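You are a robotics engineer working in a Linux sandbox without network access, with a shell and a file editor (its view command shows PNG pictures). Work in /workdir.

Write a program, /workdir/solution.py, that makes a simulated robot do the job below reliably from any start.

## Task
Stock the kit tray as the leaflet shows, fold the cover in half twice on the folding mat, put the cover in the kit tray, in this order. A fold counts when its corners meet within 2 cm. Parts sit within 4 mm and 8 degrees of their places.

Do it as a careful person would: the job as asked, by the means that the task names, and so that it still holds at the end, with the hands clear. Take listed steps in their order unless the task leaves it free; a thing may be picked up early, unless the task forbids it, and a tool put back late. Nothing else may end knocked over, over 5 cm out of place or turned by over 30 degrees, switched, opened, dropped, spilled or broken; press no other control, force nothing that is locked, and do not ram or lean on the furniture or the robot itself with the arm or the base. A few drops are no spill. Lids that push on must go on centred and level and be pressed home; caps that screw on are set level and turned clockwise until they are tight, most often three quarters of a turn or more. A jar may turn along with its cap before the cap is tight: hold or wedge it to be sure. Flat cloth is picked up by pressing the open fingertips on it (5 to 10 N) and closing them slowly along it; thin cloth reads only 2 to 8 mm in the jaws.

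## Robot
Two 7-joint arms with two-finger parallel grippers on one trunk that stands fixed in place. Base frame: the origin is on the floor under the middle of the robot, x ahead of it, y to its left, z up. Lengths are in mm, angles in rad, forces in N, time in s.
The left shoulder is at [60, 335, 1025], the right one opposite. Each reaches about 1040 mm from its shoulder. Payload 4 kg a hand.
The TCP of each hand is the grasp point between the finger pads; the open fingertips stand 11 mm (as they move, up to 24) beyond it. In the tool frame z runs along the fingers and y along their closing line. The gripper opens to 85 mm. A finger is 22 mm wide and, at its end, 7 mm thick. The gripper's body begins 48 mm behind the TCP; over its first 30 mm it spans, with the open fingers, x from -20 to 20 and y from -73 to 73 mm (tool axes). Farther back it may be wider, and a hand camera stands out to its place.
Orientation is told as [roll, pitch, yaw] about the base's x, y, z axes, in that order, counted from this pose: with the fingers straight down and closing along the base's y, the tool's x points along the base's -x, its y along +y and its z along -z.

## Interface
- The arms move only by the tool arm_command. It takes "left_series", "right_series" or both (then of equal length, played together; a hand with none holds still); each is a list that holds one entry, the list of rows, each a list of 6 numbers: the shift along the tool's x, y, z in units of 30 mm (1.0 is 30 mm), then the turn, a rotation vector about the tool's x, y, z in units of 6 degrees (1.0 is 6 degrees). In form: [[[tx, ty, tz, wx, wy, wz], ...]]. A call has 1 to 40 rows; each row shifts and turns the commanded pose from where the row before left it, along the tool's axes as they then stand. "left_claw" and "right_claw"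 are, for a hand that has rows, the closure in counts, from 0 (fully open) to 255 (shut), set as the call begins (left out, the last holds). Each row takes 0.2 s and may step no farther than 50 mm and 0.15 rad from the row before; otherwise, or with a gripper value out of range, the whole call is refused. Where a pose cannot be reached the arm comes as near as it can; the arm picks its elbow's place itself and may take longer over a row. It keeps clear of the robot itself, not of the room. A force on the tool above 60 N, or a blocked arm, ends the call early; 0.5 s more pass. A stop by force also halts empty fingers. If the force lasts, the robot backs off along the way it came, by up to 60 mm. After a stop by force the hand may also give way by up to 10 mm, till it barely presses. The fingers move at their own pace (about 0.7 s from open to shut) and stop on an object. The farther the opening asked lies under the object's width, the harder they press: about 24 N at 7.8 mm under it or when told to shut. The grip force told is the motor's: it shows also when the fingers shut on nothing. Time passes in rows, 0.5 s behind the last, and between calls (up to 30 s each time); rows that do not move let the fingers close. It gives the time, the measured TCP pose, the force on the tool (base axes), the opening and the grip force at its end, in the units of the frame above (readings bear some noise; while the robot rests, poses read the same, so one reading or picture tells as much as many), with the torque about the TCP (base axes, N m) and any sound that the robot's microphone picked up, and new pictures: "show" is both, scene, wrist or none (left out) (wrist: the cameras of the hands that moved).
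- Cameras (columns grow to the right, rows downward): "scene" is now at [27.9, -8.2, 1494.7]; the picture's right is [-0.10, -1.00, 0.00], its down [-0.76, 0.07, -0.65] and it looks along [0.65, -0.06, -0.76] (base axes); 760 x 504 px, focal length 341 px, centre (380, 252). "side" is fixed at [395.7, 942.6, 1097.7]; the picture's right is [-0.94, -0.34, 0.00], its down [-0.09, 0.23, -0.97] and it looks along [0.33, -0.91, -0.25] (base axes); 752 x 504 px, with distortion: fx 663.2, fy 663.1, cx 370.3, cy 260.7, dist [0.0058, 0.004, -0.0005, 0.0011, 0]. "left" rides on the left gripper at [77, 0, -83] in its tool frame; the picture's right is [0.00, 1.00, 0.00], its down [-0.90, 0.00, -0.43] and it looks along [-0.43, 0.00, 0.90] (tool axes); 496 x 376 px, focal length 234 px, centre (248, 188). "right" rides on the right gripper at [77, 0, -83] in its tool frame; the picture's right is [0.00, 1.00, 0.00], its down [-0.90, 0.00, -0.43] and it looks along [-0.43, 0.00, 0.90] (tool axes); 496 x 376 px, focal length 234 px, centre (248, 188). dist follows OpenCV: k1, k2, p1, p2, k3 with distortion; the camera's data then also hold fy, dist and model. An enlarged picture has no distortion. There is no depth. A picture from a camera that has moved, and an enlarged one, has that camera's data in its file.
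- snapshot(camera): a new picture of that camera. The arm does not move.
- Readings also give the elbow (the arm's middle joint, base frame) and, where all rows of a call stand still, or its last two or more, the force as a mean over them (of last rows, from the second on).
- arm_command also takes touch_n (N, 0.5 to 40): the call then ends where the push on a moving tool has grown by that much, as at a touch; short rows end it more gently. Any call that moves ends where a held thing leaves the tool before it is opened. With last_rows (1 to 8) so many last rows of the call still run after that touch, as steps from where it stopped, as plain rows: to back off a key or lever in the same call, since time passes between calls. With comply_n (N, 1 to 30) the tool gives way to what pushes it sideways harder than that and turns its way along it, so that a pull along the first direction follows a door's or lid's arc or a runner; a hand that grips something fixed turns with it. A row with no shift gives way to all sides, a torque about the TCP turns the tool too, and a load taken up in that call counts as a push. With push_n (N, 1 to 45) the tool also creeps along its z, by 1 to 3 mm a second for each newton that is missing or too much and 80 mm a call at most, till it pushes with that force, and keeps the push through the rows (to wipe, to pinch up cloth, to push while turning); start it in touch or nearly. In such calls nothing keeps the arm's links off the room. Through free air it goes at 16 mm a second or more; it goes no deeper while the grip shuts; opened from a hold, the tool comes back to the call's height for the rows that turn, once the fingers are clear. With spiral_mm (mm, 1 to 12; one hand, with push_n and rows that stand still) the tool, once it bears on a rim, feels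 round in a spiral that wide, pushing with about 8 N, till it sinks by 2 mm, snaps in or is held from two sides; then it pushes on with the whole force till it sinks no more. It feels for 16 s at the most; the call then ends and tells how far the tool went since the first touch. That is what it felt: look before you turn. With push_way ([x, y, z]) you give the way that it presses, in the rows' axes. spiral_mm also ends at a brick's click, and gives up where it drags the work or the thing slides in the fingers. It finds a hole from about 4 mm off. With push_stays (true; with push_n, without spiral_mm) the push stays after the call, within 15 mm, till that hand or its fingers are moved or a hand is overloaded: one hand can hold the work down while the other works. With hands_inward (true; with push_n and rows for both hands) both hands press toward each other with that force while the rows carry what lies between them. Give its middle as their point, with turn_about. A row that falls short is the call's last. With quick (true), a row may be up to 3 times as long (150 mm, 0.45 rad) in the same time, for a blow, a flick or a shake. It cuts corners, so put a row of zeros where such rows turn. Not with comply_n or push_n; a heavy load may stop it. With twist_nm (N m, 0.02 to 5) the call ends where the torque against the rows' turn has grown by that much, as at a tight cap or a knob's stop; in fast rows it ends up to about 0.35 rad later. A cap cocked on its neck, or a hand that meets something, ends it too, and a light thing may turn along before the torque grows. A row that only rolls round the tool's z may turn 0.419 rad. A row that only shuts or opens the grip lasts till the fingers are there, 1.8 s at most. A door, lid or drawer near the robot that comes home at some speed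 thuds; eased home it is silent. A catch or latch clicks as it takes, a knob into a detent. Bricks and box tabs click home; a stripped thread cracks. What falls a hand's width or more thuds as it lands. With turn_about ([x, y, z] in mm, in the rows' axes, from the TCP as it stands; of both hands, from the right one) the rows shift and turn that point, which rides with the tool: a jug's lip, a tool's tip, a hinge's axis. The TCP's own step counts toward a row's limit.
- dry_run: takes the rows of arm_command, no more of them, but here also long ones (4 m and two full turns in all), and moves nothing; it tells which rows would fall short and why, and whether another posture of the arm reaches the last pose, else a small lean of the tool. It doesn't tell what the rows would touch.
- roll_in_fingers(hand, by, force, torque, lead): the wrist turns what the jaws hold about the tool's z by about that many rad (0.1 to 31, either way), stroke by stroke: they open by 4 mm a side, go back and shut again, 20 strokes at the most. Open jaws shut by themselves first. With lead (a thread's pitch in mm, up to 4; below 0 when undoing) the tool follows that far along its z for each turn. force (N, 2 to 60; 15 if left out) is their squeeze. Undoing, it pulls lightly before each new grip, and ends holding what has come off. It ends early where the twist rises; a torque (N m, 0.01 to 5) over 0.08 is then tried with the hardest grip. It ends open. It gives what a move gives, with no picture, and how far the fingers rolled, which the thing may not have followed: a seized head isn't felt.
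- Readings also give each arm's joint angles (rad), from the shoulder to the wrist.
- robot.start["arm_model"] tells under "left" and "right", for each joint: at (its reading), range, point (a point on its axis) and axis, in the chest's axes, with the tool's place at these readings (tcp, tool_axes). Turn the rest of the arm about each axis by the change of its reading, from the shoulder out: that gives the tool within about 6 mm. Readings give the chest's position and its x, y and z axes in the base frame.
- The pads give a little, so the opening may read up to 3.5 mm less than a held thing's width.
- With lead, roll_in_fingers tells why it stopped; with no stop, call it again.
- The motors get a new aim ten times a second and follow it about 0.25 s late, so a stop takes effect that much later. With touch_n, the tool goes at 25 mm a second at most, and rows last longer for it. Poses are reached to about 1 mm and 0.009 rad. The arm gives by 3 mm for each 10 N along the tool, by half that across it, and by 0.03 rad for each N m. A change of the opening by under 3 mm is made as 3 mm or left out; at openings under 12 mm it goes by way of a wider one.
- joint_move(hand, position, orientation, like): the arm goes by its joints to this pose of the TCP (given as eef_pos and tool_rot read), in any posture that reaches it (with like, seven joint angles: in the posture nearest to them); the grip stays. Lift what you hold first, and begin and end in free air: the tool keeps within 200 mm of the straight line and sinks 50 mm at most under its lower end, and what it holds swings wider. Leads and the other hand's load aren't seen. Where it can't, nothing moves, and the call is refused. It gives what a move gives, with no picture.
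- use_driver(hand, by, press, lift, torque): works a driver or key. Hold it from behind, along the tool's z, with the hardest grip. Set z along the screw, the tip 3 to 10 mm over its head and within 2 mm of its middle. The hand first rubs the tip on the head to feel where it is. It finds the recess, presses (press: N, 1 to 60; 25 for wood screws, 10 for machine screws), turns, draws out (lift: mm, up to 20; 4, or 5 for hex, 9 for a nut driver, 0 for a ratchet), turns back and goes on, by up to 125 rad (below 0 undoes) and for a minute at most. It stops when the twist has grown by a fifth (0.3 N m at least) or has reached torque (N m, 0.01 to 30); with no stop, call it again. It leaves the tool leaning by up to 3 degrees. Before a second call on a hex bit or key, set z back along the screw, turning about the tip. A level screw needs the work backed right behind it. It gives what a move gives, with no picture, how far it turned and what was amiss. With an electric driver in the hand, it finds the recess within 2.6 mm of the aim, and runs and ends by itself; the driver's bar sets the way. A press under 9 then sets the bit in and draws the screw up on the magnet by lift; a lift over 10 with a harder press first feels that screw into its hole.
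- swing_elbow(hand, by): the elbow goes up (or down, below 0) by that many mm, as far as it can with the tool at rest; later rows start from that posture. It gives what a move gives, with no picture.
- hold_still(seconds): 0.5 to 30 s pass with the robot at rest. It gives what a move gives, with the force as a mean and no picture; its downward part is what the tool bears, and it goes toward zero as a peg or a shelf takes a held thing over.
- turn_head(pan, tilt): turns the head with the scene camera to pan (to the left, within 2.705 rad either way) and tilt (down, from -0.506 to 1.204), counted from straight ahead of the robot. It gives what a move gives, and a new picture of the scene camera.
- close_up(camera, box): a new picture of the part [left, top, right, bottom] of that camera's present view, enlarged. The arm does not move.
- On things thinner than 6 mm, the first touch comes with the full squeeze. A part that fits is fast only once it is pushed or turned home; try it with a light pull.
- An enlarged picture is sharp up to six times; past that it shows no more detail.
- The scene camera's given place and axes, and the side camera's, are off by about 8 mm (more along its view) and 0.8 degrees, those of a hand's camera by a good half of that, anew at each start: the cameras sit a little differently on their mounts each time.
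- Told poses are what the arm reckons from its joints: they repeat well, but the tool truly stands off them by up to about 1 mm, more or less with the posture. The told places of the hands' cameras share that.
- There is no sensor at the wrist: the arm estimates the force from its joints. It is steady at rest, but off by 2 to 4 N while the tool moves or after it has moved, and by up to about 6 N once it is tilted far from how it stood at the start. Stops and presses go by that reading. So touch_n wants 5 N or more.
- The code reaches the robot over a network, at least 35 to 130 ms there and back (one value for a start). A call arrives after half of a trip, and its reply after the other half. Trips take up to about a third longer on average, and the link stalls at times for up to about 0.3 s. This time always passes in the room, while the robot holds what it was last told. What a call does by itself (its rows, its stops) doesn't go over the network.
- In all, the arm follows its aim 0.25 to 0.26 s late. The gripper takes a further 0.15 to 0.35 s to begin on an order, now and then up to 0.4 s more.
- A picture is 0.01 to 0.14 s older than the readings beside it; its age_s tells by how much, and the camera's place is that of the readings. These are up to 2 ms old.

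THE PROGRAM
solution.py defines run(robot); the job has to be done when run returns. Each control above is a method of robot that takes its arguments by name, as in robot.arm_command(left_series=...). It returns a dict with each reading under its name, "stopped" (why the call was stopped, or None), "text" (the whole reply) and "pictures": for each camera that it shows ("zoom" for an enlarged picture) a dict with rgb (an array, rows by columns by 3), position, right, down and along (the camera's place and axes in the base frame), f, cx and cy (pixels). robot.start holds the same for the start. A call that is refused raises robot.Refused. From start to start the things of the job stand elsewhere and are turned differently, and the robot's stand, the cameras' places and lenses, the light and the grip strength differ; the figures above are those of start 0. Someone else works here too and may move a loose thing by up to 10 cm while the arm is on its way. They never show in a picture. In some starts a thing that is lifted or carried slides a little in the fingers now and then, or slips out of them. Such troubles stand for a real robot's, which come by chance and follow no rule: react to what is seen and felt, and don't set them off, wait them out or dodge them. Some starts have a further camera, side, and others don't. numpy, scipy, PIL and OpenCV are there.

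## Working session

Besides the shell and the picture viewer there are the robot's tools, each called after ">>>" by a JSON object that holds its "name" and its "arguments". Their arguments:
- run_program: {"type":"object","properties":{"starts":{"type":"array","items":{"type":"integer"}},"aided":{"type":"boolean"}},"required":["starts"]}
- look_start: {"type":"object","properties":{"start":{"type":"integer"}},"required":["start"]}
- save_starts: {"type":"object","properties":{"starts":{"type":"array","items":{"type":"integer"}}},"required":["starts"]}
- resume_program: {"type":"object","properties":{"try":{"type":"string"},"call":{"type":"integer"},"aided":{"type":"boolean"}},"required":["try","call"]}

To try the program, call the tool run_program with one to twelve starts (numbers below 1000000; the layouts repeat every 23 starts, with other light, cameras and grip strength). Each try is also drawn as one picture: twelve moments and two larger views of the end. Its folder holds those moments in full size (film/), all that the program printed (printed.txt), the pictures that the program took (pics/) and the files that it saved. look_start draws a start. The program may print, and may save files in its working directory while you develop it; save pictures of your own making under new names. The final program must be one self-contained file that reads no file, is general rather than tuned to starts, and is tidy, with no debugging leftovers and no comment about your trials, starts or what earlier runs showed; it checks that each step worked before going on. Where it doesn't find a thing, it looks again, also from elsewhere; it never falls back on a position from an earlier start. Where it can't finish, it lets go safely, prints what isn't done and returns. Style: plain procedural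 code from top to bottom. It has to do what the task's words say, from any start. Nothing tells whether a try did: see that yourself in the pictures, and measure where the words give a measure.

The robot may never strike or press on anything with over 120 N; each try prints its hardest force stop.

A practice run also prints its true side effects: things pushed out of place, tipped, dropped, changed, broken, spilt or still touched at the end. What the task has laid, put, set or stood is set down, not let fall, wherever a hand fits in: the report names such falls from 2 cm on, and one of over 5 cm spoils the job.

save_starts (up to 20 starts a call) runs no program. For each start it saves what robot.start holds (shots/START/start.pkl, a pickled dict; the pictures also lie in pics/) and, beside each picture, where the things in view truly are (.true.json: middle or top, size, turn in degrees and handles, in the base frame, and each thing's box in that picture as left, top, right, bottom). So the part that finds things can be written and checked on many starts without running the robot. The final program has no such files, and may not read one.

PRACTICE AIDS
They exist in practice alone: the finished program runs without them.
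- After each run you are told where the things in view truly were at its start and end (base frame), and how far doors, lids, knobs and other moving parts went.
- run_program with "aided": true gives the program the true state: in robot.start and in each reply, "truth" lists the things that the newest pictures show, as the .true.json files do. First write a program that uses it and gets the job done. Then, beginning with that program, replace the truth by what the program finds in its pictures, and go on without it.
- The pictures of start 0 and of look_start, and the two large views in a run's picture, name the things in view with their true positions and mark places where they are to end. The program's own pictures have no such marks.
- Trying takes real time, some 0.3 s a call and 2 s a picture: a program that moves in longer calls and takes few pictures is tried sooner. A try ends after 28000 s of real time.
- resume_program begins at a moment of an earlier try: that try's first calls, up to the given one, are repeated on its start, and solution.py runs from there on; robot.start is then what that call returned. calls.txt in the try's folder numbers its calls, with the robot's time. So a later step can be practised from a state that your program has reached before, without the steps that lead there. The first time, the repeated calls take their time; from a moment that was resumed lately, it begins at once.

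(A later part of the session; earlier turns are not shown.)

```bash
cd /workdir && cat dev/cloth.py
```

```text
def mat_top():
    return room["table"] + MAT_TOP


def is_cover(rgb):
    glare = rgb[..., 0] > 225
    return (tint(rgb, 0, 2) > 0.2 - 0.1 * glare) & (tint(rgb, 1, 2) > 0.14 - 0.05 * glare) & (abs(tint(rgb, 0, 1) - 0.09) < 0.19)


def cover_outline(picture, low, high):
    """The cover's outline on the mat's level, anticlockwise with a point every 2 mm, or None."""
    grid = lattice(low, high, 1.0)
    yellow = np.uint8(is_cover(cv2.blur(plan_view(picture, grid, mat_top() + 1.5), (3, 3))))
    contours = cv2.findContours(cv2.morphologyEx(yellow, cv2.MORPH_OPEN, np.ones((3, 3))), cv2.RETR_EXTERNAL, cv2.CHAIN_APPROX_NONE)[0]
    contour = max(contours, key=cv2.contourArea, default=None)
    if contour is None or cv2.contourArea(contour) < 1500:
        return None
    points = grid[contour[:, 0, 1], contour[:, 0, 0]]
    points = sum(np.roll(points, shift, axis=0) for shift in range(-2, 3)) / 5
    points = points[::1 if cv2.contourArea(np.float32(points), oriented=True) > 0 else -1]
    run = np.r_[0, np.cumsum(np.linalg.norm(np.diff(points, axis=0), axis=1))]
    return np.column_stack([np.interp(np.arange(0, run[-1], 2.0), run, values) for values in points.T])


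def area(outline):
    return cv2.contourArea(np.float32(outline))


def cross(a, b):
    return a[..., 0] * b[..., 1] - a[..., 1] * b[..., 0]


def tips_of(outline):
    """The outline's pointed places: where they are, their two legs, and how far they are from a crisp right angle."""
    angles, tips = 0, []
    for span in (20, 10):
        back, ahead = np.roll(outline, span, axis=0) - outline, np.roll(outline, -span, axis=0) - outline
        angles = angles + np.arctan2(cross(ahead, back), (ahead * back).sum(1)) % (2 * np.pi) / 2
    for index in np.flatnonzero((angles < 2.45) & (angles == minimum_filter1d(angles, 25, mode="wrap"))):
        legs, middles, bend = [], [], 0.0
        for side in (-1, 1):
            points = outline[(index + side * np.arange(4, 26)) % len(outline)]
            way, across = np.linalg.svd(points - points.mean(0))[2]
            legs.append(way * np.sign(way @ (points[-1] - points[0])))
            middles.append(points.mean(0))
            bend += np.std(points @ across)
        apex = middles[0] + legs[0] * cross(middles[1] - middles[0], legs[1]) / (cross(legs[0], legs[1]) + 1e-9)
        blunt = norm(apex - outline[index])
        flaw = bend / 3 + max(blunt - 2, 0) / 8 + abs(np.arccos(legs[0] @ legs[1]) - np.pi / 2) / 0.5
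        tips.append(dict(place=apex if blunt < 5 else outline[index], legs=legs, flaw=min(flaw, 3),
                         outward=-unit(unit(back[index]) + unit(ahead[index]))))
    return tips


def view_cover(robot):
    """The cover's outline as the scene camera shows it, looking wider if it is not wholly on the mat."""
    for spare in (40, 250):
        low, high = room["mat"][:2] - MAT_SIZE / 2 - spare, room["mat"][:2] + MAT_SIZE / 2 + spare + 30
        picture = zoom_on(robot, "scene", room["scene"], at_level([low, high, (low[0], high[1]), (high[0], low[1])], mat_top()))
        outline = cover_outline(picture, low, high)
        if outline is not None and (spare > 40 or (outline.min(0) > low + 3).all() and (outline.max(0) < high - 4).all()):
            return outline
    raise RuntimeError("the cover was not found")


def park(robot):
    """Take both hands out of the scene camera's view, and unwind a wrist that has flipped over."""
    arrived = move(robot, {hand: parked(hand) for hand in HANDS}, grip={hand: PINCH for hand in HANDS})
    for hand in HANDS:
        if now[hand + "_joint angles"][5] < 0 or not arrived:
            note(robot.joint_move(hand=hand, position=parked(hand)[:3].tolist(), orientation=[0, 0, np.pi], like=EASY_JOINTS))
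            now[hand + "_yaw"] = home_yaw(hand)


def see_cover(robot):
    park(robot)
    return view_cover(robot)


def corners_of(outline):
    """Near right, far right, far left and near left corner of the four straight sides that fit the outline best."""
    centre, _, degrees = cv2.minAreaRect(np.float32(outline))
    local = base_to_local(np.r_[centre, wrap(np.radians(degrees), np.pi / 2)], outline)
    ends, lines = [np.argmax(local @ way) for way in ((-1, -1), (1, -1), (1, 1), (-1, 1))], []
    for first, last in zip(ends, np.roll(ends, -1)):
        points = outline[(first + np.int32(np.linspace(0.12, 0.88, 40) * ((last - first) % len(outline)))) % len(outline)]
        lines.append(cv2.fitLine(np.float32(points), cv2.DIST_L1, 0, 0.01, 0.01).reshape(2, 2))
    return np.array([point + way * cross(other - point, along) / (cross(way, along) + 1e-9)
                     for (way, point), (along, other) in zip(lines, np.roll(lines, 1, axis=0))], float)


def sides_of(corners):
    """Lengths of the right, far, left and near side."""
    return np.linalg.norm(np.roll(corners, -1, axis=0) - corners, axis=1)


def raggedness(outline, corners):
    """How far the outline strays from the four-sided figure at most."""
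    strays = [abs(cv2.pointPolygonTest(np.float32(corners), point.tolist(), True)) for point in outline[::2]]
    return max(max(strays), np.linalg.norm(corners[:, None] - outline, axis=-1).min(1).max() * 0.7)


def pinch_pose(hand, spot, closing):
    """The pose that stands both open fingertips on the mat around the spot, or None."""
    pose = reaching(hand, at_level(spot, mat_top() + 80), yaw_for(hand, closing), heading(closing + np.pi / 2), most=0.8, tip=tip_length(PINCH))
    if pose is None:
        return None
    return shifted(pose, *unit(pose[4:]) * min(30 * norm(pose[4:]), 6), 11 * np.sin(norm(pose[4:])) - 80)


def plan_pinch(hand, place, outward, closing=None):
    """The best way to pinch a tip or an edge, with the jaws closing as nearly as may be along the given bearing."""
    plan = dict(place=place, outward=outward, cost=np.inf, pose=None)
    closing = bearing(outward) if closing is None else closing
    for change in sorted(0.2 * np.arange(-8, 9), key=abs):
        way, off = closing + change, wrap(closing + change - bearing(outward))
        if abs(off) > 1.25 or abs(change) > plan["cost"]:
            continue
        spot = place - 9 * heading(way) + 14 * np.clip(off / 0.7, -1, 1) * heading(way + np.pi / 2)
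        pose = pinch_pose(hand, spot, way)
        if pose is not None and abs(change) + 1.5 * norm(pose[4:]) < plan["cost"]:
            plan.update(cost=abs(change) + 1.5 * norm(pose[4:]), pose=pose)
    if outside(room["mat"], MAT_SIZE, place) > 0 and place[0] < room["mat"][0] - MAT_SIZE[0] / 2:
        plan["cost"] += 3
    return plan


def arms_gap(plans):
    """How far the nearer hand stays to its own side of the other arm, seen from above."""
    wrists = {hand: plan["pose"][:3] - WRIST_TO_TCP * axes(plan["pose"])[:, 2] for hand, plan in plans.items()}
    near, far = sorted(HANDS, key=lambda hand: wrists[hand][0])
    return cross(unit((wrists[far] - SHOULDER[far])[:2]), wrists[near] - SHOULDER[far]) * (1 if near == "left" else -1)


def cover_patch(picture, grid):
    """Which points of the grid show the largest piece of the cover, leaving out its dim reflections."""
    view = plan_view(picture, grid, mat_top() + 2)
    yellow = is_cover(view)
    if yellow.any():
        yellow &= view[..., 1] > 0.45 * np.percentile(view[yellow, 1], 75)
    count, labels, stats, _ = cv2.connectedComponentsWithStats(cv2.morphologyEx(np.uint8(yellow), cv2.MORPH_OPEN, np.ones((3, 3))))
    return labels == 1 + np.argmax(stats[1:, 4]) if count > 1 else labels > 0


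def edge_near(picture, place, outward):
    """The cover's outermost point near the place, or None if the cover does not end there."""
    grid = lattice(place - 42, place + 42.5, 1.0)
    points = grid[cover_patch(picture, grid) & (np.linalg.norm(grid - place, axis=-1) < 42)] - place
    if len(points) < 50:
        return None
    best = points[np.argmax(points @ outward - 0.3 * abs(cross(points, outward)))]
    return place + best if norm(best) < 36 else None


def grips_cloth(hand):
    return 0.7 < opening(hand) < 20


def pressing(hand, force):
    return dict(push_n=float(force + np.clip(now[hand + "_force"][2], -2, 4)), push_way=(measured(hand)[1].T @ -UP).tolist())


def press_and_close(robot, hand, force=8):
    press = pressing(hand, force)
    stay(robot, [hand], 7, **press)
    stay(robot, [hand], 4, grip={hand: 0}, **press)
    return opening(hand) > 1.2


def pinch_once(robot, hand, plan, attempt):
    found = edge_near(snap(robot, hand), plan["place"], plan["outward"])
    LOG('edge', hand, plan["place"], found)
    if found is None:
        return None
    pose = shifted(plan["pose"], *(found - plan["place"] - 7 * attempt * plan["outward"]))
    if not move(robot, {hand: [shifted(pose, z=30), shifted(pose, z=6)]}):
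        return None
    return press_and_close(robot, hand, 8 + attempt)


def pinch(robot, plans):
    """Look at each spot from close by, press the open fingertips on it and close them. True if each hand holds."""
    if any(plan["pose"] is None for plan in plans.values()):
        return False
    if not move(robot, {hand: shifted(plan["pose"], z=90) for hand, plan in plans.items()}, rest=2,
                grip={hand: PINCH for hand in plans}):
        return False
    for hand, plan in plans.items():
        for attempt in range(3):
            holds = pinch_once(robot, hand, plan, attempt)
            if holds:
                break
            if holds is None or attempt == 2:
                return False
            move(robot, {hand: shifted(here(hand), z=6)}, rest=2, grip={hand: PINCH})
            move(robot, {hand: shifted(plan["pose"], z=90)}, rest=2)
    return True


def held_at(hand, place, height, yaw):
    """The pose that holds the pinched cloth this high over the mat."""
    return reaching(hand, at_level(place, mat_top() + height), yaw, tip=tip_length(0))


def pinch_point(hand):
    place, tool = measured(hand)
    return place + tip_length(0) * tool[:, 2]


def carry_cloth(robot, routes, **options):
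    """Move the pinches along (x, y, height, yaw) routes; True if that worked and the cloth is still held."""
    goals = {hand: [held_at(hand, point[:2], *point[2:]) for point in route] for hand, route in routes.items()}
    if any(pose is None for poses in goals.values() for pose in poses):
        LOG('no reach', routes)
        return False
    return move(robot, goals, **options) and all(grips_cloth(hand) for hand in routes)


def lay_down(robot, places, stroke, height):
    """Lower the pinches to their places, let go, and stroke the ends that were held flat."""
    def skimming(hand, place):
        pose = held_at(hand, place, 15, here(hand)[3])
        return shifted(pose, z=mat_top() + height - hand_points(pose, 24)[:, 2].min())

    if not (move(robot, {hand: skimming(hand, place) for hand, place in places.items()}, step=10) and all(map(grips_cloth, places))):
        return False
    LOG('laid', [pinch_point(hand) for hand in places])
    stay(robot, places, 3, grip={hand: 24 for hand in places})
    move(robot, {hand: skimming(hand, place + stroke) for hand, place in places.items()}, step=10)
    move(robot, {hand: held_at(hand, place + stroke, 90, here(hand)[3]) for hand, place in places.items()})
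    return True


def give_up_hold(robot):
    """Bring down whatever the hands still hold of the cover, over the mat, and let go."""
    holding = list(filter(grips_cloth, HANDS))
    for hand in sorted(HANDS, key=lambda name: (name in holding, name == "left")):
        point, yaw = pinch_point(hand), here(hand)[3]
        if holding and hand == holding[0] and (point[2] > mat_top() + 80 or outside(room["mat"], MAT_SIZE, point) > 40):
            x, y = room["mat"][:2] - vec(50, 30)
            carry_cloth(robot, {hand: [(*point[:2], 350, yaw), (x, y - 60, 480, yaw), (x, y - 60, 400, yaw), (x, y + 60, 30, yaw)]})
        stay(robot, [hand], 3, grip={hand: PINCH})
        carry_cloth(robot, {hand: [(*pinch_point(hand)[:2], max(120, pinch_point(hand)[2] - mat_top()), yaw)]})
        move(robot, {hand: parked(hand)})


def trail_out(robot, outline):
    """Hang the cover from the left hand and trail it over the mat; its last tip is a corner, which the right hand takes."""
    middle = outline.mean(0)
    tips = tips_of(outline) + [dict(place=point, outward=unit(point - middle), flaw=4) for point in outline[::40]]
    plans = [plan_pinch("left", tip["place"], tip["outward"]) for tip in tips]
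    costs = [plan["cost"] + tip["flaw"] + 1.5 * max(tip["outward"] @ unit(middle), 0) * (tip["flaw"] > 1) for plan, tip in zip(plans, tips)]
    if not pinch(robot, {"left": plans[np.argmin(costs + 1.5 * CHANCE.random(len(costs)))]}):
        return False
    x, y = room["mat"][0] - 60, min(room["mat"][1] - 220, 10)
    if not carry_cloth(robot, {"left": [(*pinch_point("left")[:2], 150, here("left")[3]), (x, y + 40, 560, np.pi)]}, rest=4):
        return False
    route = [(x, y + dy, height, np.pi) for dy, height in ((-10, 520), (130, 400), (340, 200), (500, 70))]
    if not carry_cloth(robot, {"left": route}, step=35):
        return False
    outline, held = view_cover(robot), pinch_point("left")[:2]
    end = outline[np.argmax(np.linalg.norm(outline - held, axis=1))]
    tips = [tip for tip in tips_of(outline) if norm(tip["place"] - held) > norm(end - held) - 20]
    tip = min(tips, key=lambda tip: tip["flaw"], default=dict(place=end, outward=unit(end - held)))
    return pinch(robot, {"right": plan_pinch("right", tip["place"], tip["outward"])})


def edge_doubt(first, second, last):
    """How unlike the two ends of a long edge these tips look, given the two places that were held last."""
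    line, span = second["place"] - first["place"], norm(last[0] - last[1]) if last else 0
    known = [any(norm(tip["place"] - point) < 60 for point in last) for tip in (first, second)]
    flaws = [tip["flaw"] + min(3 * min(norm(leg - way) for leg in tip["legs"]), 2)
             for tip, way in ((first, unit(line)), (second, -unit(line)))]
    fit = (abs(norm(line) - COVER_SIZE + 6) / 20 + (3.2 if span < 340 and last else 1.8, 0)).min()
    if span > 465 and any(known):
        fit, flaws = np.clip((span / 2 + 30 - abs(line[1])) / 12, 0, 5), [first["flaw"], second["flaw"]]
    if all(known) or line[1] > 100 or not 300 < norm(line) < 470:
        return np.inf
    return fit + sum(min(flaw, 1.5) if was else flaw for flaw, was in zip(flaws, known))


def take_edge(robot, outline, last):
    """Pinch the two tips that look most like the ends of one edge, but not the two that were held last."""
    tips, best = tips_of(outline), (8.5, None)
    options = [(edge_doubt(first, second, last), first, second) for first in tips for second in tips]
    for cost, first, second in sorted(options, key=lambda option: option[0])[:6]:
        plans, across = {}, bearing(second["place"] - first["place"]) + np.pi / 2
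        for hand, tip in zip(HANDS, (first, second)):
            off = np.clip(wrap(across - bearing(tip["outward"]), np.pi), -0.9, 0.9)
            plans[hand] = plan_pinch(hand, tip["place"], tip["outward"], bearing(tip["outward"]) + off)
            cost += plans[hand]["cost"] / 2
        if cost < best[0] and arms_gap(plans) > 165:
            best = cost, plans
    LOG('tips', [(np.int32(t["place"]).tolist(), round(float(t["flaw"]), 1)) for t in tips], 'best', round(best[0], 1), [p["place"] for p in (best[1] or {}).values()])
    return best[1] is not None and pinch(robot, best[1])


def lay_out(robot, square):
    """Draw the cover taut between the hands and drag it up over the table's near edge onto the mat.

    Held by a short side, it is laid askew, so that a long side can be taken next.
    """
    points = {hand: pinch_point(hand)[:2] for hand in HANDS}
    line = points["left"] - points["right"]
    yaws = {hand: here(hand)[3] + wrap(np.pi / 2 - bearing(line)) for hand in HANDS}
    yaws = {hand: yaw + square * wrap(np.pi / 2 - yaw, np.pi) for hand, yaw in yaws.items()}
    yaws = {hand: home_yaw(hand) + np.clip(yaw - home_yaw(hand), -2.2, 2.2) for hand, yaw in yaws.items()}
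    lane = vec(room["edge"] + 19, min(room["mat"][1] - 30, 215), 0)

    def abreast(width, *points):
        return {hand: [(*local_to_base(lane, (x, side * width / 2)), height, yaws[hand] + lane[2]) for x, height in points]
                for hand, side in zip(HANDS, (1, -1))}

    routes = {hand: [(*points[hand] - side * 10 * unit(line), 110, here(hand)[3])] + route
              for (hand, route), side in zip(abreast(max(norm(line) - 25, 200), (60, 420)).items(), (1, -1))}
    if not carry_cloth(robot, routes, rest=2):
        return None
    carry_cloth(robot, abreast(535, (60, 420)), step=3, touch_n=5)
    width = norm(pinch_point("left") - pinch_point("right")) - 12
    LOG('width', width)
    if not all(map(grips_cloth, HANDS)):
        return None
    front, far = -110, 338
    if 280 < width < 340:
        lane, front, far = vec(room["edge"] + 72, min(room["mat"][1] + 140, 290), -0.35), -205, 401
    elif width > 430:
        lane[1] += 25
    places = {hand: vec(*route[0][:2]) for hand, route in abreast(width, (far, 0)).items()}
    carry_cloth(robot, abreast(width, (front, 420), (front, 110), (far - 130, 60), (far - 25, 28)), step=35)
    return list(places.values()) if all(map(grips_cloth, HANDS)) and lay_down(robot, places, 36 * heading(lane[2]), 5) else None


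def lies_flat(outline):
    corners = corners_of(outline)
    excess = sides_of(corners).reshape(2, 2) - COVER_SIZE
    LOG('quad', corners.astype(int).tolist(), excess.ravel(), 'ragged %.1f' % raggedness(outline, corners))
    return (raggedness(outline, corners) < 20 and -18 < excess.min() and excess.max() < 28
            and corners[:, 0].min() > room["edge"] and abs(bearing(corners[1] - corners[0])) < 0.2)


def spread_cover(robot):
    """Open the cover until it lies flat on the mat, with a long side toward the robot; gives its corners."""
    last, streak = None, 0
    for attempt in range(9):
        TAG('spread', attempt)
        outline = see_cover(robot)
        if lies_flat(outline):
            return corners_of(outline)
        if area(outline) > 0.35 * COVER_SIZE.prod() and streak < 5 and take_edge(robot, outline, last or []):
            last, streak = lay_out(robot, True), streak + 1
        elif not any(map(grips_cloth, HANDS)) and trail_out(robot, outline):
            last, streak = lay_out(robot, False), 0
        else:
            last = None
        if last is None:
            give_up_hold(robot)
    raise RuntimeError("the cover could not be spread out")
```

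```bash
cd /workdir && cat dev/rescue.py
```

```text
def label_is_upright(pictures, middle, frame):
    """Whether the large word on the box's sides stands over the small print, counted along the frame's z."""
    face, heights, white = lattice((-28, -19), (28.1, 19.1), 1.0), np.arange(-19, 20), 1e-9 + np.zeros(39)
    for picture, side in ((picture, side) for picture in pictures for side in (-1, 1)):
        facing = side * frame[:, 0] @ unit(picture["position"] - middle)
        rgb = colours_at(picture, middle + side * PARTS["box"][0] / 2 * frame[:, 0] + face @ frame[:, 1:].T)
        if facing > 0.3 and is_red(rgb).mean() > 0.4:
            redness = tint(rgb, 0, 1)
            white += facing * np.clip(np.percentile(redness, 70) - redness - 0.05, 0, 1).mean(0)
    LOG('label', np.int32(white / white.max() * 9))
    return np.convolve(white, np.ones(11), "same").argmax() > 19


def known_parts():
    """Kind and middle of each part that is known to stand on the table or in the tray."""
    return ([(kind, at_level(frame, room["table"] + PARTS[kind][1] / 2)) for kind, frame in room["parts"]]
            + [(kind, at_level(place_in_tray(y), room["table"] + TRAY_FLOOR + foot + PARTS[kind][1] / 2)) for kind, y, foot in room["stocked"]])


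def block(frame, size, height):
    corners = local_to_base(frame, (lattice((0, 0), (2, 2), 1).reshape(-1, 2) - 0.5) * size)
    return np.r_[at_level(corners, room["table"]), at_level(corners, room["table"] + height)]


def blacked(picture, solids):
    """The picture with the solids that these sets of points span painted black."""
    rgb = picture["rgb"].copy()
    for points in solids:
        cv2.fillConvexPoly(rgb, pixel_hull(picture, points), (0, 0, 0))
    return dict(picture, rgb=rgb)


def showing_only(picture, kind):
    """The picture without the things that have the colour of this kind of part, but are known to be something else."""
    hidden = [middle + solid(name, (-2, -1)) for name, middle in known_parts() if name != "box"] * (kind in ("coil", "reel"))
    hidden += [block(room["mat"], MAT_SIZE + 8, 40)] * (kind != "box") + [block(room["tray"], TRAY_SIZE + 6, TRAY_RIM + 1)] * (kind == "reel")
    ground = on_level(picture, lattice((0, 0), picture["rgb"].shape[:2], 1)[..., ::-1], room["table"])
    on_table = (ground[..., 0] > room["mat"][0] - MAT_SIZE[0] / 2 - 12) & (ground[..., 1] > room["wall"] + 7)
    return blacked(dict(picture, rgb=picture["rgb"] * (on_table | (kind == "box"))[..., None]), hidden)


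def fit_fallen(pictures, kind, near):
    """Middle and axes of a part, however it lies, from its outlines in the pictures, or None."""
    def misses(state, frame):
        points = state[:3] + solid(kind, (2, 2.5) if kind == "spool" else (0, 0)) @ (turn(state[3:]) @ frame).T
        overlaps = np.concatenate([hull_misses(picture, outline, points) for picture, outline in seen])
        return np.r_[np.minimum(overlaps, 0.4 * overlaps), state[3:]]

    colour, pictures = dict(spool=is_thread, coil=is_webbing, reel=is_pale, box=is_red)[kind], [showing_only(picture, kind) for picture in pictures]
    if near is None:
        grid = lattice((room["tray"][0] - 290, room["wall"]), room["tray"][:2] + (150, 290), 3.0)
        votes = sum(colour(plan_view(picture, grid, room["table"] + 25)) for picture in pictures)
        near = grid[peak(cv2.GaussianBlur(np.float32(votes) ** 2, (0, 0), 3))]
    seen = [(picture, body_outline(picture, colour, block(np.r_[near[:2], 0], 110, 60))) for picture in pictures]
    seen = [(picture, outline) for picture, outline in seen
            if outline is not None and outline.min() > 1 and (outline.max(0) < np.array(picture["rgb"].shape[1::-1]) - 2).all()]
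    if len(seen) < 2:
        return None
    start = np.r_[np.median([on_level(picture, outline.mean(0), room["table"] + 25) for picture, outline in seen], axis=0), 0, 0, 0]
    frames = [turn(UP * yaw) @ turn(tip) for yaw in np.arange(4) * np.pi / 4 for tip in np.pi / 2 * np.diag([1, 1, 0])]
    fit, frame = min(((least_squares(misses, start, args=(frame,), loss="cauchy", f_scale=1.5, x_scale=[1] * 3 + [0.03] * 3, max_nfev=30), frame)
                      for frame in frames), key=lambda entry: entry[0].cost)
    LOG('fallen fit', len(seen), np.percentile(np.abs(fit.fun), [50, 80]))
    middle, frame = fit.x[:3], turn(fit.x[3:]) @ frame
    if np.median(np.abs(fit.fun)) > 1.6 or not 0 < middle[2] - room["table"] < 90:
        return None
    upright = label_is_upright(pictures, middle, frame) if kind == "box" else frame[2, 2] > 0
    return middle, frame if upright else frame * [1, -1, -1]


def find_stray_reel(pictures):
    """Middle and axes of a reel in the tray, which only its hole tells from the pale floor, or None."""
    grid, levels = lattice(room["tray"][:2] - 190, room["tray"][:2] + 190, 2.0), room["table"] + np.arange(26, 80, 4)
    scores = np.array([np.sort([round_scores(picture, "reel", grid, level, 0) for picture in pictures], axis=0)[:-1].sum(0) for level in levels])
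    tops = [middle + UP * PARTS[kind][1] / 2 for kind, middle in known_parts()]
    while scores.max() > 0.7:
        level, row, column = peak(scores)
        top = at_level(grid[row, column], levels[level])
        holes = [hole_in(picture, top) for picture in pictures if all(norm(project(picture, top) - project(picture, other)) > 12 for other in tops)]
        LOG('stray', top, round(scores.max(), 2), [hole and np.round(hole[1:], 1).tolist() for hole in holes])
        if sum(hole is not None and abs(hole[1] - HOLE) + abs(hole[2] - HOLE) < 1.6 for hole in holes) > 1:
            return top - UP * PARTS["reel"][1] / 2, np.eye(3)
        scores[:, np.linalg.norm(grid - top[:2], axis=-1) < 12] = 0
    return None


def find_fallen(pictures, kind, near=None):
    """A part that is not among the known ones, looked for around the place, or on all the table about the tray."""
    return fit_fallen(pictures, kind, near) or (find_stray_reel(pictures) if kind == "reel" else None)


def pitched(place, yaw, lean):
    return np.r_[place, yaw, -lean * heading(yaw)]


def ways_to_grip(kind, frame):
    """For each level line that the jaws can close along: yaw, width, and the axis to be stood upright or level."""
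    width, height, _ = PARTS[kind]
    if kind == "box":
        lines = [(frame[:, 0], width, 2), (frame[:, 1], BOX_LENGTH, 2), (frame[:, 2], height, 0)]
    elif abs(frame[2, 2]) < 0.97:
        lines = [(unit(np.cross(UP, frame[:, 2])), width, 2)]
    else:
        lines = [(np.r_[heading(angle), 0], width, 2) for angle in np.arange(12) * np.pi / 12]
    return [(yaw, width, axis) for line, width, axis in lines if abs(line[2]) < 0.6
            for yaw in bearing(line) + np.pi * np.arange(-3.5, 1) if -6 < yaw < 0]


def plan_rescue(kind, middle, frame):
    """Grip, opening, width and the lean at which the part is then put down: upright if that can be done at once."""
    best = np.inf, None
    for yaw, width, axis in ways_to_grip(kind, frame):
        tilt = np.arctan2(frame[:2, axis] @ heading(yaw), frame[2, axis])
        for lean, along, depth, spare in product((0, 0.3, -0.3, -0.6, -0.75, 0.8, 0.95), (0, -9, 9, -18, 18), (6, 0, -6), (18, 9)):
            if abs(along) > 9 * (kind in ("spool", "box")) * (1 + (abs(lean) < 0.4)):
                continue
            jaws = min(width + spare, 85)
            pose = pitched(middle + np.r_[along * heading(yaw), -depth], yaw, lean)
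            pose[:3] -= (tip_length(width) - 8) * axes(pose)[:, 2]
            for quarters in range(-2, 3):
                last = lean - tilt + quarters * np.pi / 2
                askew = (abs(quarters) if kind == "box" else quarters % 2) if axis == 2 else 1.2
                cost = (20 * askew + 3 * abs(lean) + 3 * abs(last) + 0.3 * abs(along) + 0.4 * (6 - depth) - 0.3 * spare
                        + 0.5 * abs(yaw + 2.6) + 2 * CHANCE.random())
                if -0.85 < last < 1 and cost < best[0] and within_reach("right", pose) and within_reach("right", shifted(pose, z=90)):
                    cost += 10 * max(4 - min(clearance(pose, gap, room["parts"]) for gap in (jaws, width)), 0)
                    best = min(best, (cost, (pose, jaws, width, last)), key=lambda entry: entry[0])
    LOG('rescue plan', best, best[1] and clearance(best[1][0], best[1][1], room['parts']))
    return best[1]


def free_spots():
    return local_to_base(room["tray"], [(-225, y) for y in range(-160, 240, 30)] + [(x, 215) for x in (-160, -120, -60)])


def rescue(robot, kind, middle):
    """Take up a part that has fallen, from wherever it lies, and put it on a free spot, turned toward upright."""
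    views = []
    for x, y, lean in ((-110, 0, 0.3), (-20, -45, 0.1), (-20, 45, 0.1), (20, 0, -0.1)):
        pose = pitched(at_level((middle[0] + x, max(middle[1] + y, room["wall"] + 110)), room["table"] + 170), -np.pi, lean)
        move(robot, {"right": pose}, rest=2, grip={"right": 85})
        views.append(snap(robot, "right"))
    found = find_fallen(views, kind, middle)
    LOG('fallen', kind, found and (found[0], found[1][:, 2]), [(t['centre'], t['yaw'], t['tilt']) for t in _D['all'] or [] if t['name'].endswith(kind)])
    plan = found and plan_rescue(kind, *found)
    if not plan or not approach(robot, plan[0], plan[1]):
        return
    (middle, frame), (pose, jaws, width, lean) = found, plan
    move(robot, {"right": pose}, step=8, touch_n=7)
    stay(robot, ["right"], 4, grip={"right": 0})
    if abs(opening("right") - width) < 10:
        place, tool = measured("right")
        put_down(robot, kind, tool.T @ (middle - place) * [1, 0, 1], tool.T @ frame, lean)
    stay(robot, ["right"], 3, grip={"right": min(max(opening("right") + 10, jaws * (opening("right") < 5)), 85)})
    rise(robot, 170)


def put_down(robot, kind, middle, frame, lean):
    """Lower a held part, whose middle and axes are given in the tool's, onto the best free spot."""
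    options = []
    for spot, yaw in product(free_spots(), -np.pi / 6 * np.arange(1, 12)):
        pose = pitched(at_level(spot, room["table"]), yaw, lean)
        lie = axes(pose) @ frame
        pose[:3] += UP * (solid(kind) @ lie[2]).max() - axes(pose) @ middle
        handy = lie[:2, 2] @ (-0.4, 0.9)
        if within_reach("right", pose) and within_reach("right", shifted(pose, z=90)):
            space = min([norm(spot - other[:2]) for _, other in room["parts"]] + [110])
            options.append((space / 4 + 3 * min(clearance(pose, opening("right") + 10, room["parts"]), 8) - abs(yaw - here("right")[3])
                            - norm(spot - here("right")[:2]) / 60 + 12 * (handy if kind == "box" else abs(handy)), pose))
    pose = max(options, key=lambda option: option[0])[1]
    high = room["table"] + 135
    lifted = shifted(here("right"), z=max(high - here("right")[2], 30))
    route = [lifted, shifted(lifted, y=max(0, room["wall"] + 150 - lifted[1])), shifted(pose, z=high - pose[2]), shifted(pose, z=18)]
    if move(robot, {"right": route}, step=28, rest=1):
        move(robot, {"right": shifted(pose, z=-14)}, step=4, touch_n=6)


def sits_in_place(robot, kind, y, foot):
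    """Look at a part that has been let go in the tray."""
    place, level = place_in_tray(y), room["table"] + TRAY_FLOOR + foot + PARTS[kind][1]
    move(robot, {"right": over_tray(PEG_ROW - 60, y, 170, -np.pi, 0.1)}, rest=2, grip={"right": 85})
    picture = snap(robot, "right")
    if kind == "box":
        found = find_box([picture], level)
        LOG('C sits', kind, None if found is None else found - place)
        return found is not None and norm(found[:2] - place[:2]) < 8 and abs(wrap(found[2] - place[2], np.pi)) < 0.15
    ring = at_level(place[:2] + (PARTS[kind][0] / 2 - 6) * heading(np.arange(36) * np.pi / 18).T, level)
    hole = hole_in(picture, at_level(place, level))
    LOG('C sits', kind, foot, (is_webbing if kind == "coil" else is_pale)(colours_at(picture, ring[None])).mean(), hole and (hole[0][:2] - place[:2], np.array(hole[1:])))
    return (is_webbing if kind == "coil" else is_pale)(colours_at(picture, ring[None])).mean() > 0.6


def is_missing(kind):
    return sum(part[0] == kind for part in room["parts"] + room["stocked"]) < sum(step[0] == kind for step in KIT)


def stock_tray(robot):
    for kind, y, foot in KIT:
        for attempt in range(9):
            TAG(kind, y, foot, attempt)
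            if stock_part(robot, kind, y, foot):
                let_go(robot)
                if sits_in_place(robot, kind, y, foot):
                    room["stocked"].append((kind, y, foot))
                    break
            stay(robot, ["right"], 2)
            if room["held"] and opening("right") > 15:
                held = room["held"]
                put_down(robot, kind, held["top"] - held["axes"][:, 2] * PARTS[kind][1] / 2, held["axes"], held["lean"])
                let_go(robot)
            room["held"] = None
            rise(robot, 150)
            views = look_again(robot, 300 - 50 * (attempt % 2))
            for _ in range(3):
                fallen = is_missing(kind) and find_fallen(views, kind)
                if not fallen:
                    break
                rescue(robot, kind, fallen[0])
                views = look_again(robot, 300)
        else:
            raise RuntimeError("the %s could not be put into the tray" % kind)


def begin(robot):
    note(robot.start)
    room.update(arm_model=robot.start["arm_model"], wall=-560.0, stocked=[], held=None,
                error={camera: np.zeros(6) for camera in CAMERAS}, gain={camera: np.ones(3) for camera in CAMERAS})
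```

```bash
cd /workdir && cat dev/vision.py
```

```text
def camera_axes(picture):
    return np.column_stack([picture["right"], picture["down"], picture["along"]])


def corrected(picture, error):
    frame = camera_axes(picture)
    right, down, along = (frame @ turn(error[3:] / 1000)).T
    return dict(picture, position=picture["position"] + frame @ error[:3], right=right, down=down, along=along)


def developed(camera, picture):
    """The picture with its camera's mounting error and colour cast taken out."""
    rgb = np.asarray(picture["rgb"], np.float32) * np.float32(room["gain"][camera])
    return dict(corrected(picture, room["error"][camera]), rgb=rgb)


def snap(robot, camera):
    return developed(camera, robot.snapshot(camera=camera)["pictures"][camera])


def zoom_on(robot, camera, picture, points):
    pixels = project(picture, points).reshape(-1, 2)
    size = np.array(picture["rgb"].shape[1::-1])
    low, high = np.clip(pixels.min(0), 0, size - 40), np.clip(pixels.max(0), 40, size)
    box = [int(value) for value in (*low, *np.maximum(high, low + 40))]
    return developed(camera, robot.close_up(camera=camera, box=box)["pictures"]["zoom"])


def project(picture, points):
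    local = (np.asarray(points, float) - picture["position"]) @ camera_axes(picture)
    return local[..., :2] / np.maximum(local[..., 2:], 1.0) * picture["f"] + [picture["cx"], picture["cy"]]


def sight_line(picture, pixels):
    local = (np.asarray(pixels, float) - [picture["cx"], picture["cy"]]) / picture["f"]
    return local @ camera_axes(picture)[:, :2].T + picture["along"]


def on_level(picture, pixels, z):
    line = sight_line(picture, pixels)
    return picture["position"] + line * (z - picture["position"][2]) / line[..., 2:]


def at_level(points, z):
    points = np.asarray(points, float)[..., :2]
    return np.concatenate([points, np.full(points.shape[:-1] + (1,), float(z))], -1)


def colours_at(picture, points):
    pixels = (project(picture, points) - 0.5).astype(np.float32)
    return cv2.remap(picture["rgb"], pixels[..., 0], pixels[..., 1], cv2.INTER_LINEAR)


def lattice(low, high, cell):
    return np.stack(np.meshgrid(*[np.arange(a, b, cell) for a, b in zip(low, high)], indexing="ij"), -1)


def plan_view(picture, grid, z):
    return colours_at(picture, at_level(grid, z))


def peak(scores):
    return np.unravel_index(np.argmax(scores), scores.shape)


def tint(rgb, first, second):
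    return (rgb[..., first] - rgb[..., second]) / (rgb[..., first] + rgb[..., second] + 10)


def is_table(rgb):
    return (tint(rgb, 1, 0) > 0.1) & (tint(rgb, 2, 0) > 0.04) & (rgb[..., 1] > 25)


def is_pale(rgb):
    return (tint(rgb, 1, 0) < 0.08) & (tint(rgb, 0, 2) < 0.2) & (rgb[..., 1] > 55)


def is_webbing(rgb):
    return (tint(rgb, 1, 0) > 0.08) & (tint(rgb, 1, 2) > 0.035)


def is_red(rgb):
    return (tint(rgb, 0, 1) > 0.25) & (tint(rgb, 1, 2) < 0.17)


def is_thread(rgb):
    return (tint(rgb, 0, 1) > 0.1) & (tint(rgb, 1, 2) > 0.18)


def local_to_base(frame, points):
    points = np.asarray(points, float)
    return frame[:2] + points[..., :1] * heading(frame[2]) + points[..., 1:2] * heading(frame[2] + np.pi / 2)


def base_to_local(frame, points):
    return (np.asarray(points, float)[..., :2] - frame[:2]) @ np.column_stack(
        [heading(frame[2]), heading(frame[2] + np.pi / 2)])


def outside(frame, size, points):
    return (np.abs(base_to_local(frame, points)) - size / 2).max(-1)


def table_level(pictures):
    """Roughly the table's height: just under the level at which the pictures agree best on what stands on it."""
    def agreement(z):
        views = np.array([plan_view(picture, lattice(*WORKSPACE, 8.0), z) for picture in pictures])
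        table, other = is_table(views).sum(0), (is_pale(views) | (tint(views, 0, 2) > 0.3)).sum(0)
        return (table * (table - 1)).sum() / ((table * (table - 1 + other)).sum() + 1)

    return max(np.arange(600.0, 900.0, 8.0), key=agreement) - 8


def find_rectangle(pictures, size, z, beside=None):
    """Frame of the pale rectangle of this size that stands out from the table, or None."""
    grid, offsets = lattice(*WORKSPACE, 6.0), lattice((-360, -360), (361, 361), 6.0)
    views = np.array([plan_view(picture, grid, z) for picture in pictures])
    pale, table = is_pale(views).sum(0), is_table(views).sum(0)
    bare = cv2.findNonZero(cv2.erode(np.uint8(table > pale), np.ones((3, 3))))
    if bare is None:
        return None
    top = cv2.dilate(cv2.fillConvexPoly(np.zeros(table.shape, np.uint8), cv2.convexHull(bare), 1), np.ones((7, 7)))
    evidence = np.float32(top * (pale - table) / np.maximum(pale + table, 1))
    if beside is not None:
        evidence[outside(beside, MAT_SIZE, grid) < 10] = 0
    best = 0.3, None
    for yaw in np.arange(-0.36, 0.37, 0.06):
        beyond = outside(vec(0, 0, yaw), size, offsets)
        inner, outer = (cv2.filter2D(evidence, -1, np.float32(band / band.sum()), borderType=cv2.BORDER_CONSTANT)
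                        for band in (abs(beyond + 24) < 20, abs(beyond - 13) < 11))
        score = np.maximum(inner, 0) * (0.5 - outer / 2)
        if score.max() > best[0]:
            best = score.max(), np.r_[grid[peak(score)], yaw]
    return best[1]


def rim_points(picture, frame, size, z, span, raised):
    """Rows of [column, row, axis, side] where a pale rectangle's edge shows against the table."""
    found = []
    for axis, side in ((0, 1), (0, -1), (1, 1), (1, -1)):
        if raised and side * base_to_local(frame, picture["position"])[axis] > size[axis] / 2:
            continue
        along, across = np.arange(22 - size[1 - axis] / 2, size[1 - axis] / 2 - 21, 6.0), np.arange(-span, span, 0.25)
        local = np.zeros((len(along), len(across), 2))
        local[..., axis], local[..., 1 - axis] = side * (size[axis] / 2 + across), along[:, None]
        points = at_level(local_to_base(frame, local), z)
        for line, row in zip(points, cv2.blur(colours_at(picture, points), (5, 1))):
            table = is_table(row)
            change = np.flatnonzero(~table[:-1] & table[1:])
            if len(change) != 1 or not 14 <= change[0] < len(row) - 16:
                continue
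            line, row = line[change[0] - 14:change[0] + 16], row[change[0] - 14:change[0] + 16]
            top = np.argmax(row[:15, 0]) if raised else 0
            bright, dark = row[top, 0] if raised else row[:5, 0].mean(), row[-5:, 0].mean()
            if is_pale(row[top]) and is_table(row[-1]) and bright > 1.4 * dark:
                index = top + np.clip((row[top:, 0] - dark) / (bright - dark) * 2 - 0.5, 0, 1).sum() - 0.5
                found.append(np.r_[project(picture, line[0] + index * (line[1] - line[0])), axis, side])
    return np.reshape(found, (-1, 4))


def rim_misses(picture, marks, frame, size, z):
    local = base_to_local(frame, on_level(picture, marks[:, :2], z))
    axis = marks[:, 2].astype(int)
    return marks[:, 3] * local[np.arange(len(marks)), axis] - size[axis] / 2


def fit_rim(pictures, frame, size, z, raised):
    """The rectangle's frame refined from its edges, or None if they do not show where they should."""
    for span in (20, 9):
        marks = [rim_points(picture, frame, size, z, span, raised) for picture in pictures]
        if min(sum((found[:, 2] == axis).sum() for found in marks) for axis in (0, 1)) < 6:
            return None
        fit = least_squares(lambda state: np.concatenate([rim_misses(picture, found, state, size, z)
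                                                          for picture, found in zip(pictures, marks)]),
                            frame, loss="soft_l1", f_scale=0.5, x_scale=[1, 1, 0.005])
        frame = fit.x
    return frame if np.median(np.abs(fit.fun)) < 1 else None


def ring_mean(image, cell, inner, outer):
    reach = int(outer / cell) * cell
    radius = np.linalg.norm(lattice((-reach, -reach), (reach + 0.1, reach + 0.1), cell), axis=-1)
    ring = np.float32((radius >= inner) & (radius <= outer))
    return cv2.filter2D(np.float32(image), -1, ring / ring.sum())


def round_scores(picture, kind, grid, z, apart=0.7):
    """How well the top of a spool, coil or reel fits at each point of a grid with 2 mm cells."""
    view, radius = plan_view(picture, grid, z), PARTS[kind][0] / 2
    face = is_webbing(view) if kind == "coil" else is_pale(view)
    dark = 1 - ring_mean(view[..., 1], 2, 0, 4) / (ring_mean(view[..., 1], 2, 9, 14) + 1)
    alone = 1 - apart * ring_mean(face, 2, radius + 2, radius + 6)
    return np.clip(dark / 0.6, 0, 1) * ring_mean(face, 2, 9, radius - 2) ** 2 * alone


def hole_in(picture, guess, span=4.0, plane=np.eye(3)):
    """Centre and half axes of the hole near the guess, as they appear in the plane's x and y, or None."""
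    def light(points):
        return colours_at(picture, guess + points @ plane[:, :2].T)[..., 1]

    grid = lattice((-span - 9, -span - 9), (span + 9.1, span + 9.1), 0.5)
    shade = np.log(light(grid) + 8)
    step = (ring_mean(shade, 0.5, 6.5, 8.5) - ring_mean(shade, 0.5, 3.5, 5.5)) * (np.abs(grid).max(-1) <= span)
    centre, ways, radii = grid[peak(step)], heading(np.arange(48) * np.pi / 24).T, np.arange(3.0, 9.0, 0.04)
    terms = np.column_stack([np.ones(48), ways, ways[:, 0] ** 2 - ways[:, 1] ** 2])
    for _ in range(2):
        slope = np.diff(cv2.GaussianBlur(light(centre + ways[:, None] * radii[:, None]), (41, 1), 7), axis=1)
        edge = radii[np.argmax(slope, axis=1)]
        fit = least_squares(lambda shape: terms @ shape - edge, vec(HOLE, 0, 0, 0), loss="soft_l1", f_scale=0.08)
        centre = centre + fit.x[1:3]
    if step.max() < 0.15 or np.percentile(np.abs(fit.fun), 60) > 0.6:
        return None
    return guess + plane[:, :2] @ centre, fit.x[0] + fit.x[3], fit.x[0] - fit.x[3]


def solid(kind, trim=(0, 0)):
    """Points that span a part, about its middle; the box's x runs across its width."""
    width, height, _ = PARTS[kind]
    if kind == "box":
        return (lattice((0, 0, 0), (2, 2, 2), 1).reshape(-1, 3) - 0.5) * [width, BOX_LENGTH, height]
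    return np.array([(*(width / 2 - trim[0]) * heading(angle), side * (height / 2 - trim[1]))
                     for angle in np.arange(24) * np.pi / 12 for side in (-1, 1)])


def pixel_hull(picture, points):
    return cv2.convexHull(np.int32(project(picture, points).clip(-9999, 9999)))


def body_outline(picture, colour, window=None):
    """The convex outline, in pixels, of the largest patch of this colour within the solid that the window spans, or None."""
    mask = np.uint8(colour(cv2.blur(picture["rgb"], (2, 2))))
    if window is not None:
        mask &= cv2.fillConvexPoly(np.zeros_like(mask), pixel_hull(picture, window), 1)
    mask = cv2.morphologyEx(mask, cv2.MORPH_OPEN, np.ones((3, 3), np.uint8))
    count, labels, stats, _ = cv2.connectedComponentsWithStats(cv2.dilate(mask, np.ones((5, 5), np.uint8)))
    if count < 2 or stats[1:, 4].max() < 200:
        return None
    rows, columns = np.nonzero((labels == 1 + np.argmax(stats[1:, 4])) & (mask > 0))
    return cv2.convexHull(np.int32(np.column_stack([columns, rows])))[:, 0] * 1.0


def hull_misses(picture, outline, points):
    """How far, in mm, a solid with these points overlaps the outline in 24 directions."""
    ways = heading(np.arange(24) * np.pi / 12)
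    depth = (points[np.argsort(points[:, 2])[len(points) // 2:]].mean(0) - picture["position"]) @ picture["along"]
    return ((project(picture, points) @ ways).max(0) - (outline @ ways).max(0) - 1.3) * depth / picture["f"] - 0.4


def box_misses(picture, outline, top, frame):
    return hull_misses(picture, outline, top + (solid("box") - UP * PARTS["box"][1] / 2) @ frame.T)


def find_box(pictures, z):
    """Frame of the standing tack box (yaw across its width) whose top is on this level, or None."""
    fits = []
    for picture in pictures:
        outline = body_outline(picture, is_red)
        for yaw in np.arange(0 if outline is None else 3) * np.pi / 3:
            fits.append(least_squares(lambda state: box_misses(picture, outline, at_level(state, z), turn(UP * state[2])),
                                      np.r_[on_level(picture, outline.mean(0), z - 20)[:2], yaw],
                                      loss="soft_l1", x_scale=[1, 1, 0.03], max_nfev=25))
    best = min(fits, key=lambda fit: fit.cost, default=None)
    return best.x if best is not None and np.percentile(np.abs(best.fun), 80) < 2.5 else None


def find_parts(pictures):
    """The parts that stand outside the tray, each as (kind, frame)."""
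    grid, parts = lattice((380, -950), (1050, 500), 2.0), []
    loose = (outside(room["tray"], TRAY_SIZE, grid) > 8) & (grid[..., 0] < room["tray"][0] + 130)
    scores = {kind: loose * sum(cv2.dilate(round_scores(picture, kind, grid, room["table"] + PARTS[kind][1]), np.ones((3, 3)))
                                for picture in pictures) for kind in ("spool", "coil", "reel")}
    while len(parts) < 5:
        wanted = [kind for kind in scores if sum(k == kind for k, _ in parts) < sum(step[0] == kind for step in KIT)]
        kind = max(wanted, key=lambda name: scores[name].max())
        if scores[kind].max() < 1.25:
            break
        place = grid[peak(cv2.GaussianBlur(scores[kind], (0, 0), 1))]
        parts.append((kind, np.r_[place, 0]))
        for score in scores.values():
            score[np.linalg.norm(grid - place, axis=-1) < 36] = 0
    box = find_box(pictures, room["table"] + PARTS["box"][1])
    return parts + [("box", box)] * int(box is not None and outside(room["tray"], TRAY_SIZE, box) > 8)


def calibrate(shots, spans, parts=()):
    """Fit the cameras' mounting errors, the mat, the tray and the table's height to edges and holes."""
    holes = [(PARTS[kind][1], frame[:2]) for kind, frame in parts if kind != "box"]
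    state = np.concatenate([room["error"][camera] for camera in CAMERAS]
                           + [room["mat"], room["tray"], [room["table"]]] + [place for _, place in holes])
    spread = np.r_[[3] * 3, [5] * 3, [3] * 3, [5] * 3, [5, 5, 10], [9] * 3]

    def view(state, camera, picture):
        return corrected(picture, state[6 * CAMERAS.index(camera):][:6] - room["error"][camera])

    def rims(state):
        return (state[18:21], MAT_SIZE, state[24] + MAT_TOP), (state[21:24], TRAY_SIZE, state[24] + TRAY_RIM)

    def hole_top(state, index):
        return np.r_[state[25 + 2 * index:27 + 2 * index], state[24] + holes[index][0]]

    def misses(state):
        found = [0.3 * state[:18] / spread, 0.003 * (state - first)[18:]]
        for (camera, picture), edges, spots in zip(shots, marks, sightings):
            picture = view(state, camera, picture)
            found += [0.3 * rim_misses(picture, edge, *rim) for edge, rim in zip(edges, rims(state))]
            found += [project(picture, hole_top(state, index)) - pixel for index, pixel in spots]
        return np.concatenate(found)

    first, shots = state, [(camera, developed(camera, picture)) for camera, picture in shots]
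    for span in spans:
        marks, sightings = [], []
        for camera, picture in shots:
            picture = view(state, camera, picture)
            marks.append([rim_points(picture, *rim, span, raised) for raised, rim in enumerate(rims(state))])
            spots = [(index, hole_in(picture, hole_top(state, index))) for index in range(len(holes))]
            sightings.append([(index, project(picture, hole[0])) for index, hole in spots
                              if hole is not None and abs(hole[1] - HOLE) + abs(hole[2] - HOLE) < 1.5])
        scale = np.r_[spread, [3, 3, 0.01] * 2, [3] * (len(state) - 24)]
        state = least_squares(misses, state, loss="soft_l1", f_scale=span / 30, x_scale=scale, max_nfev=15).x
    room.update(error=dict(zip(CAMERAS, state[:18].reshape(3, 6))), mat=state[18:21], tray=state[21:24], table=state[24])
    return np.median(np.abs(misses(state)))


def balance_colours(shots):
    grid = lattice(*WORKSPACE, 6.0)
    grey = (outside(room["mat"], MAT_SIZE, grid) < -15) | (outside(room["tray"], TRAY_SIZE, grid) < -30)
    for camera in CAMERAS:
        rgb = np.concatenate([plan_view(developed(camera, picture), grid, room["table"])[grey]
                              for name, picture in shots if name == camera])
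        rgb = rgb[is_pale(rgb) & (rgb.max(1) < 245)]
        if len(rgb) > 200:
            room["gain"][camera] = room["gain"][camera] * np.median(rgb[:, 1:2] / rgb, axis=0)


def right_edge(pictures):
    """The y at which the table ends on the right; a wall may stand anywhere beyond it."""
    grid = lattice((room["tray"][0] - 260, -1100), (room["tray"][0] + 40, room["tray"][1]), 3.0)
    table = is_table(np.array([plan_view(picture, grid, room["table"]) for picture in pictures])).any(0)
    ends = [grid[0, np.argmax(np.convolve(row, np.ones(4), "same") > 3), 1] for row in table if row.sum() > 8]
    return float(np.median(ends)) if ends else room["wall"]
```

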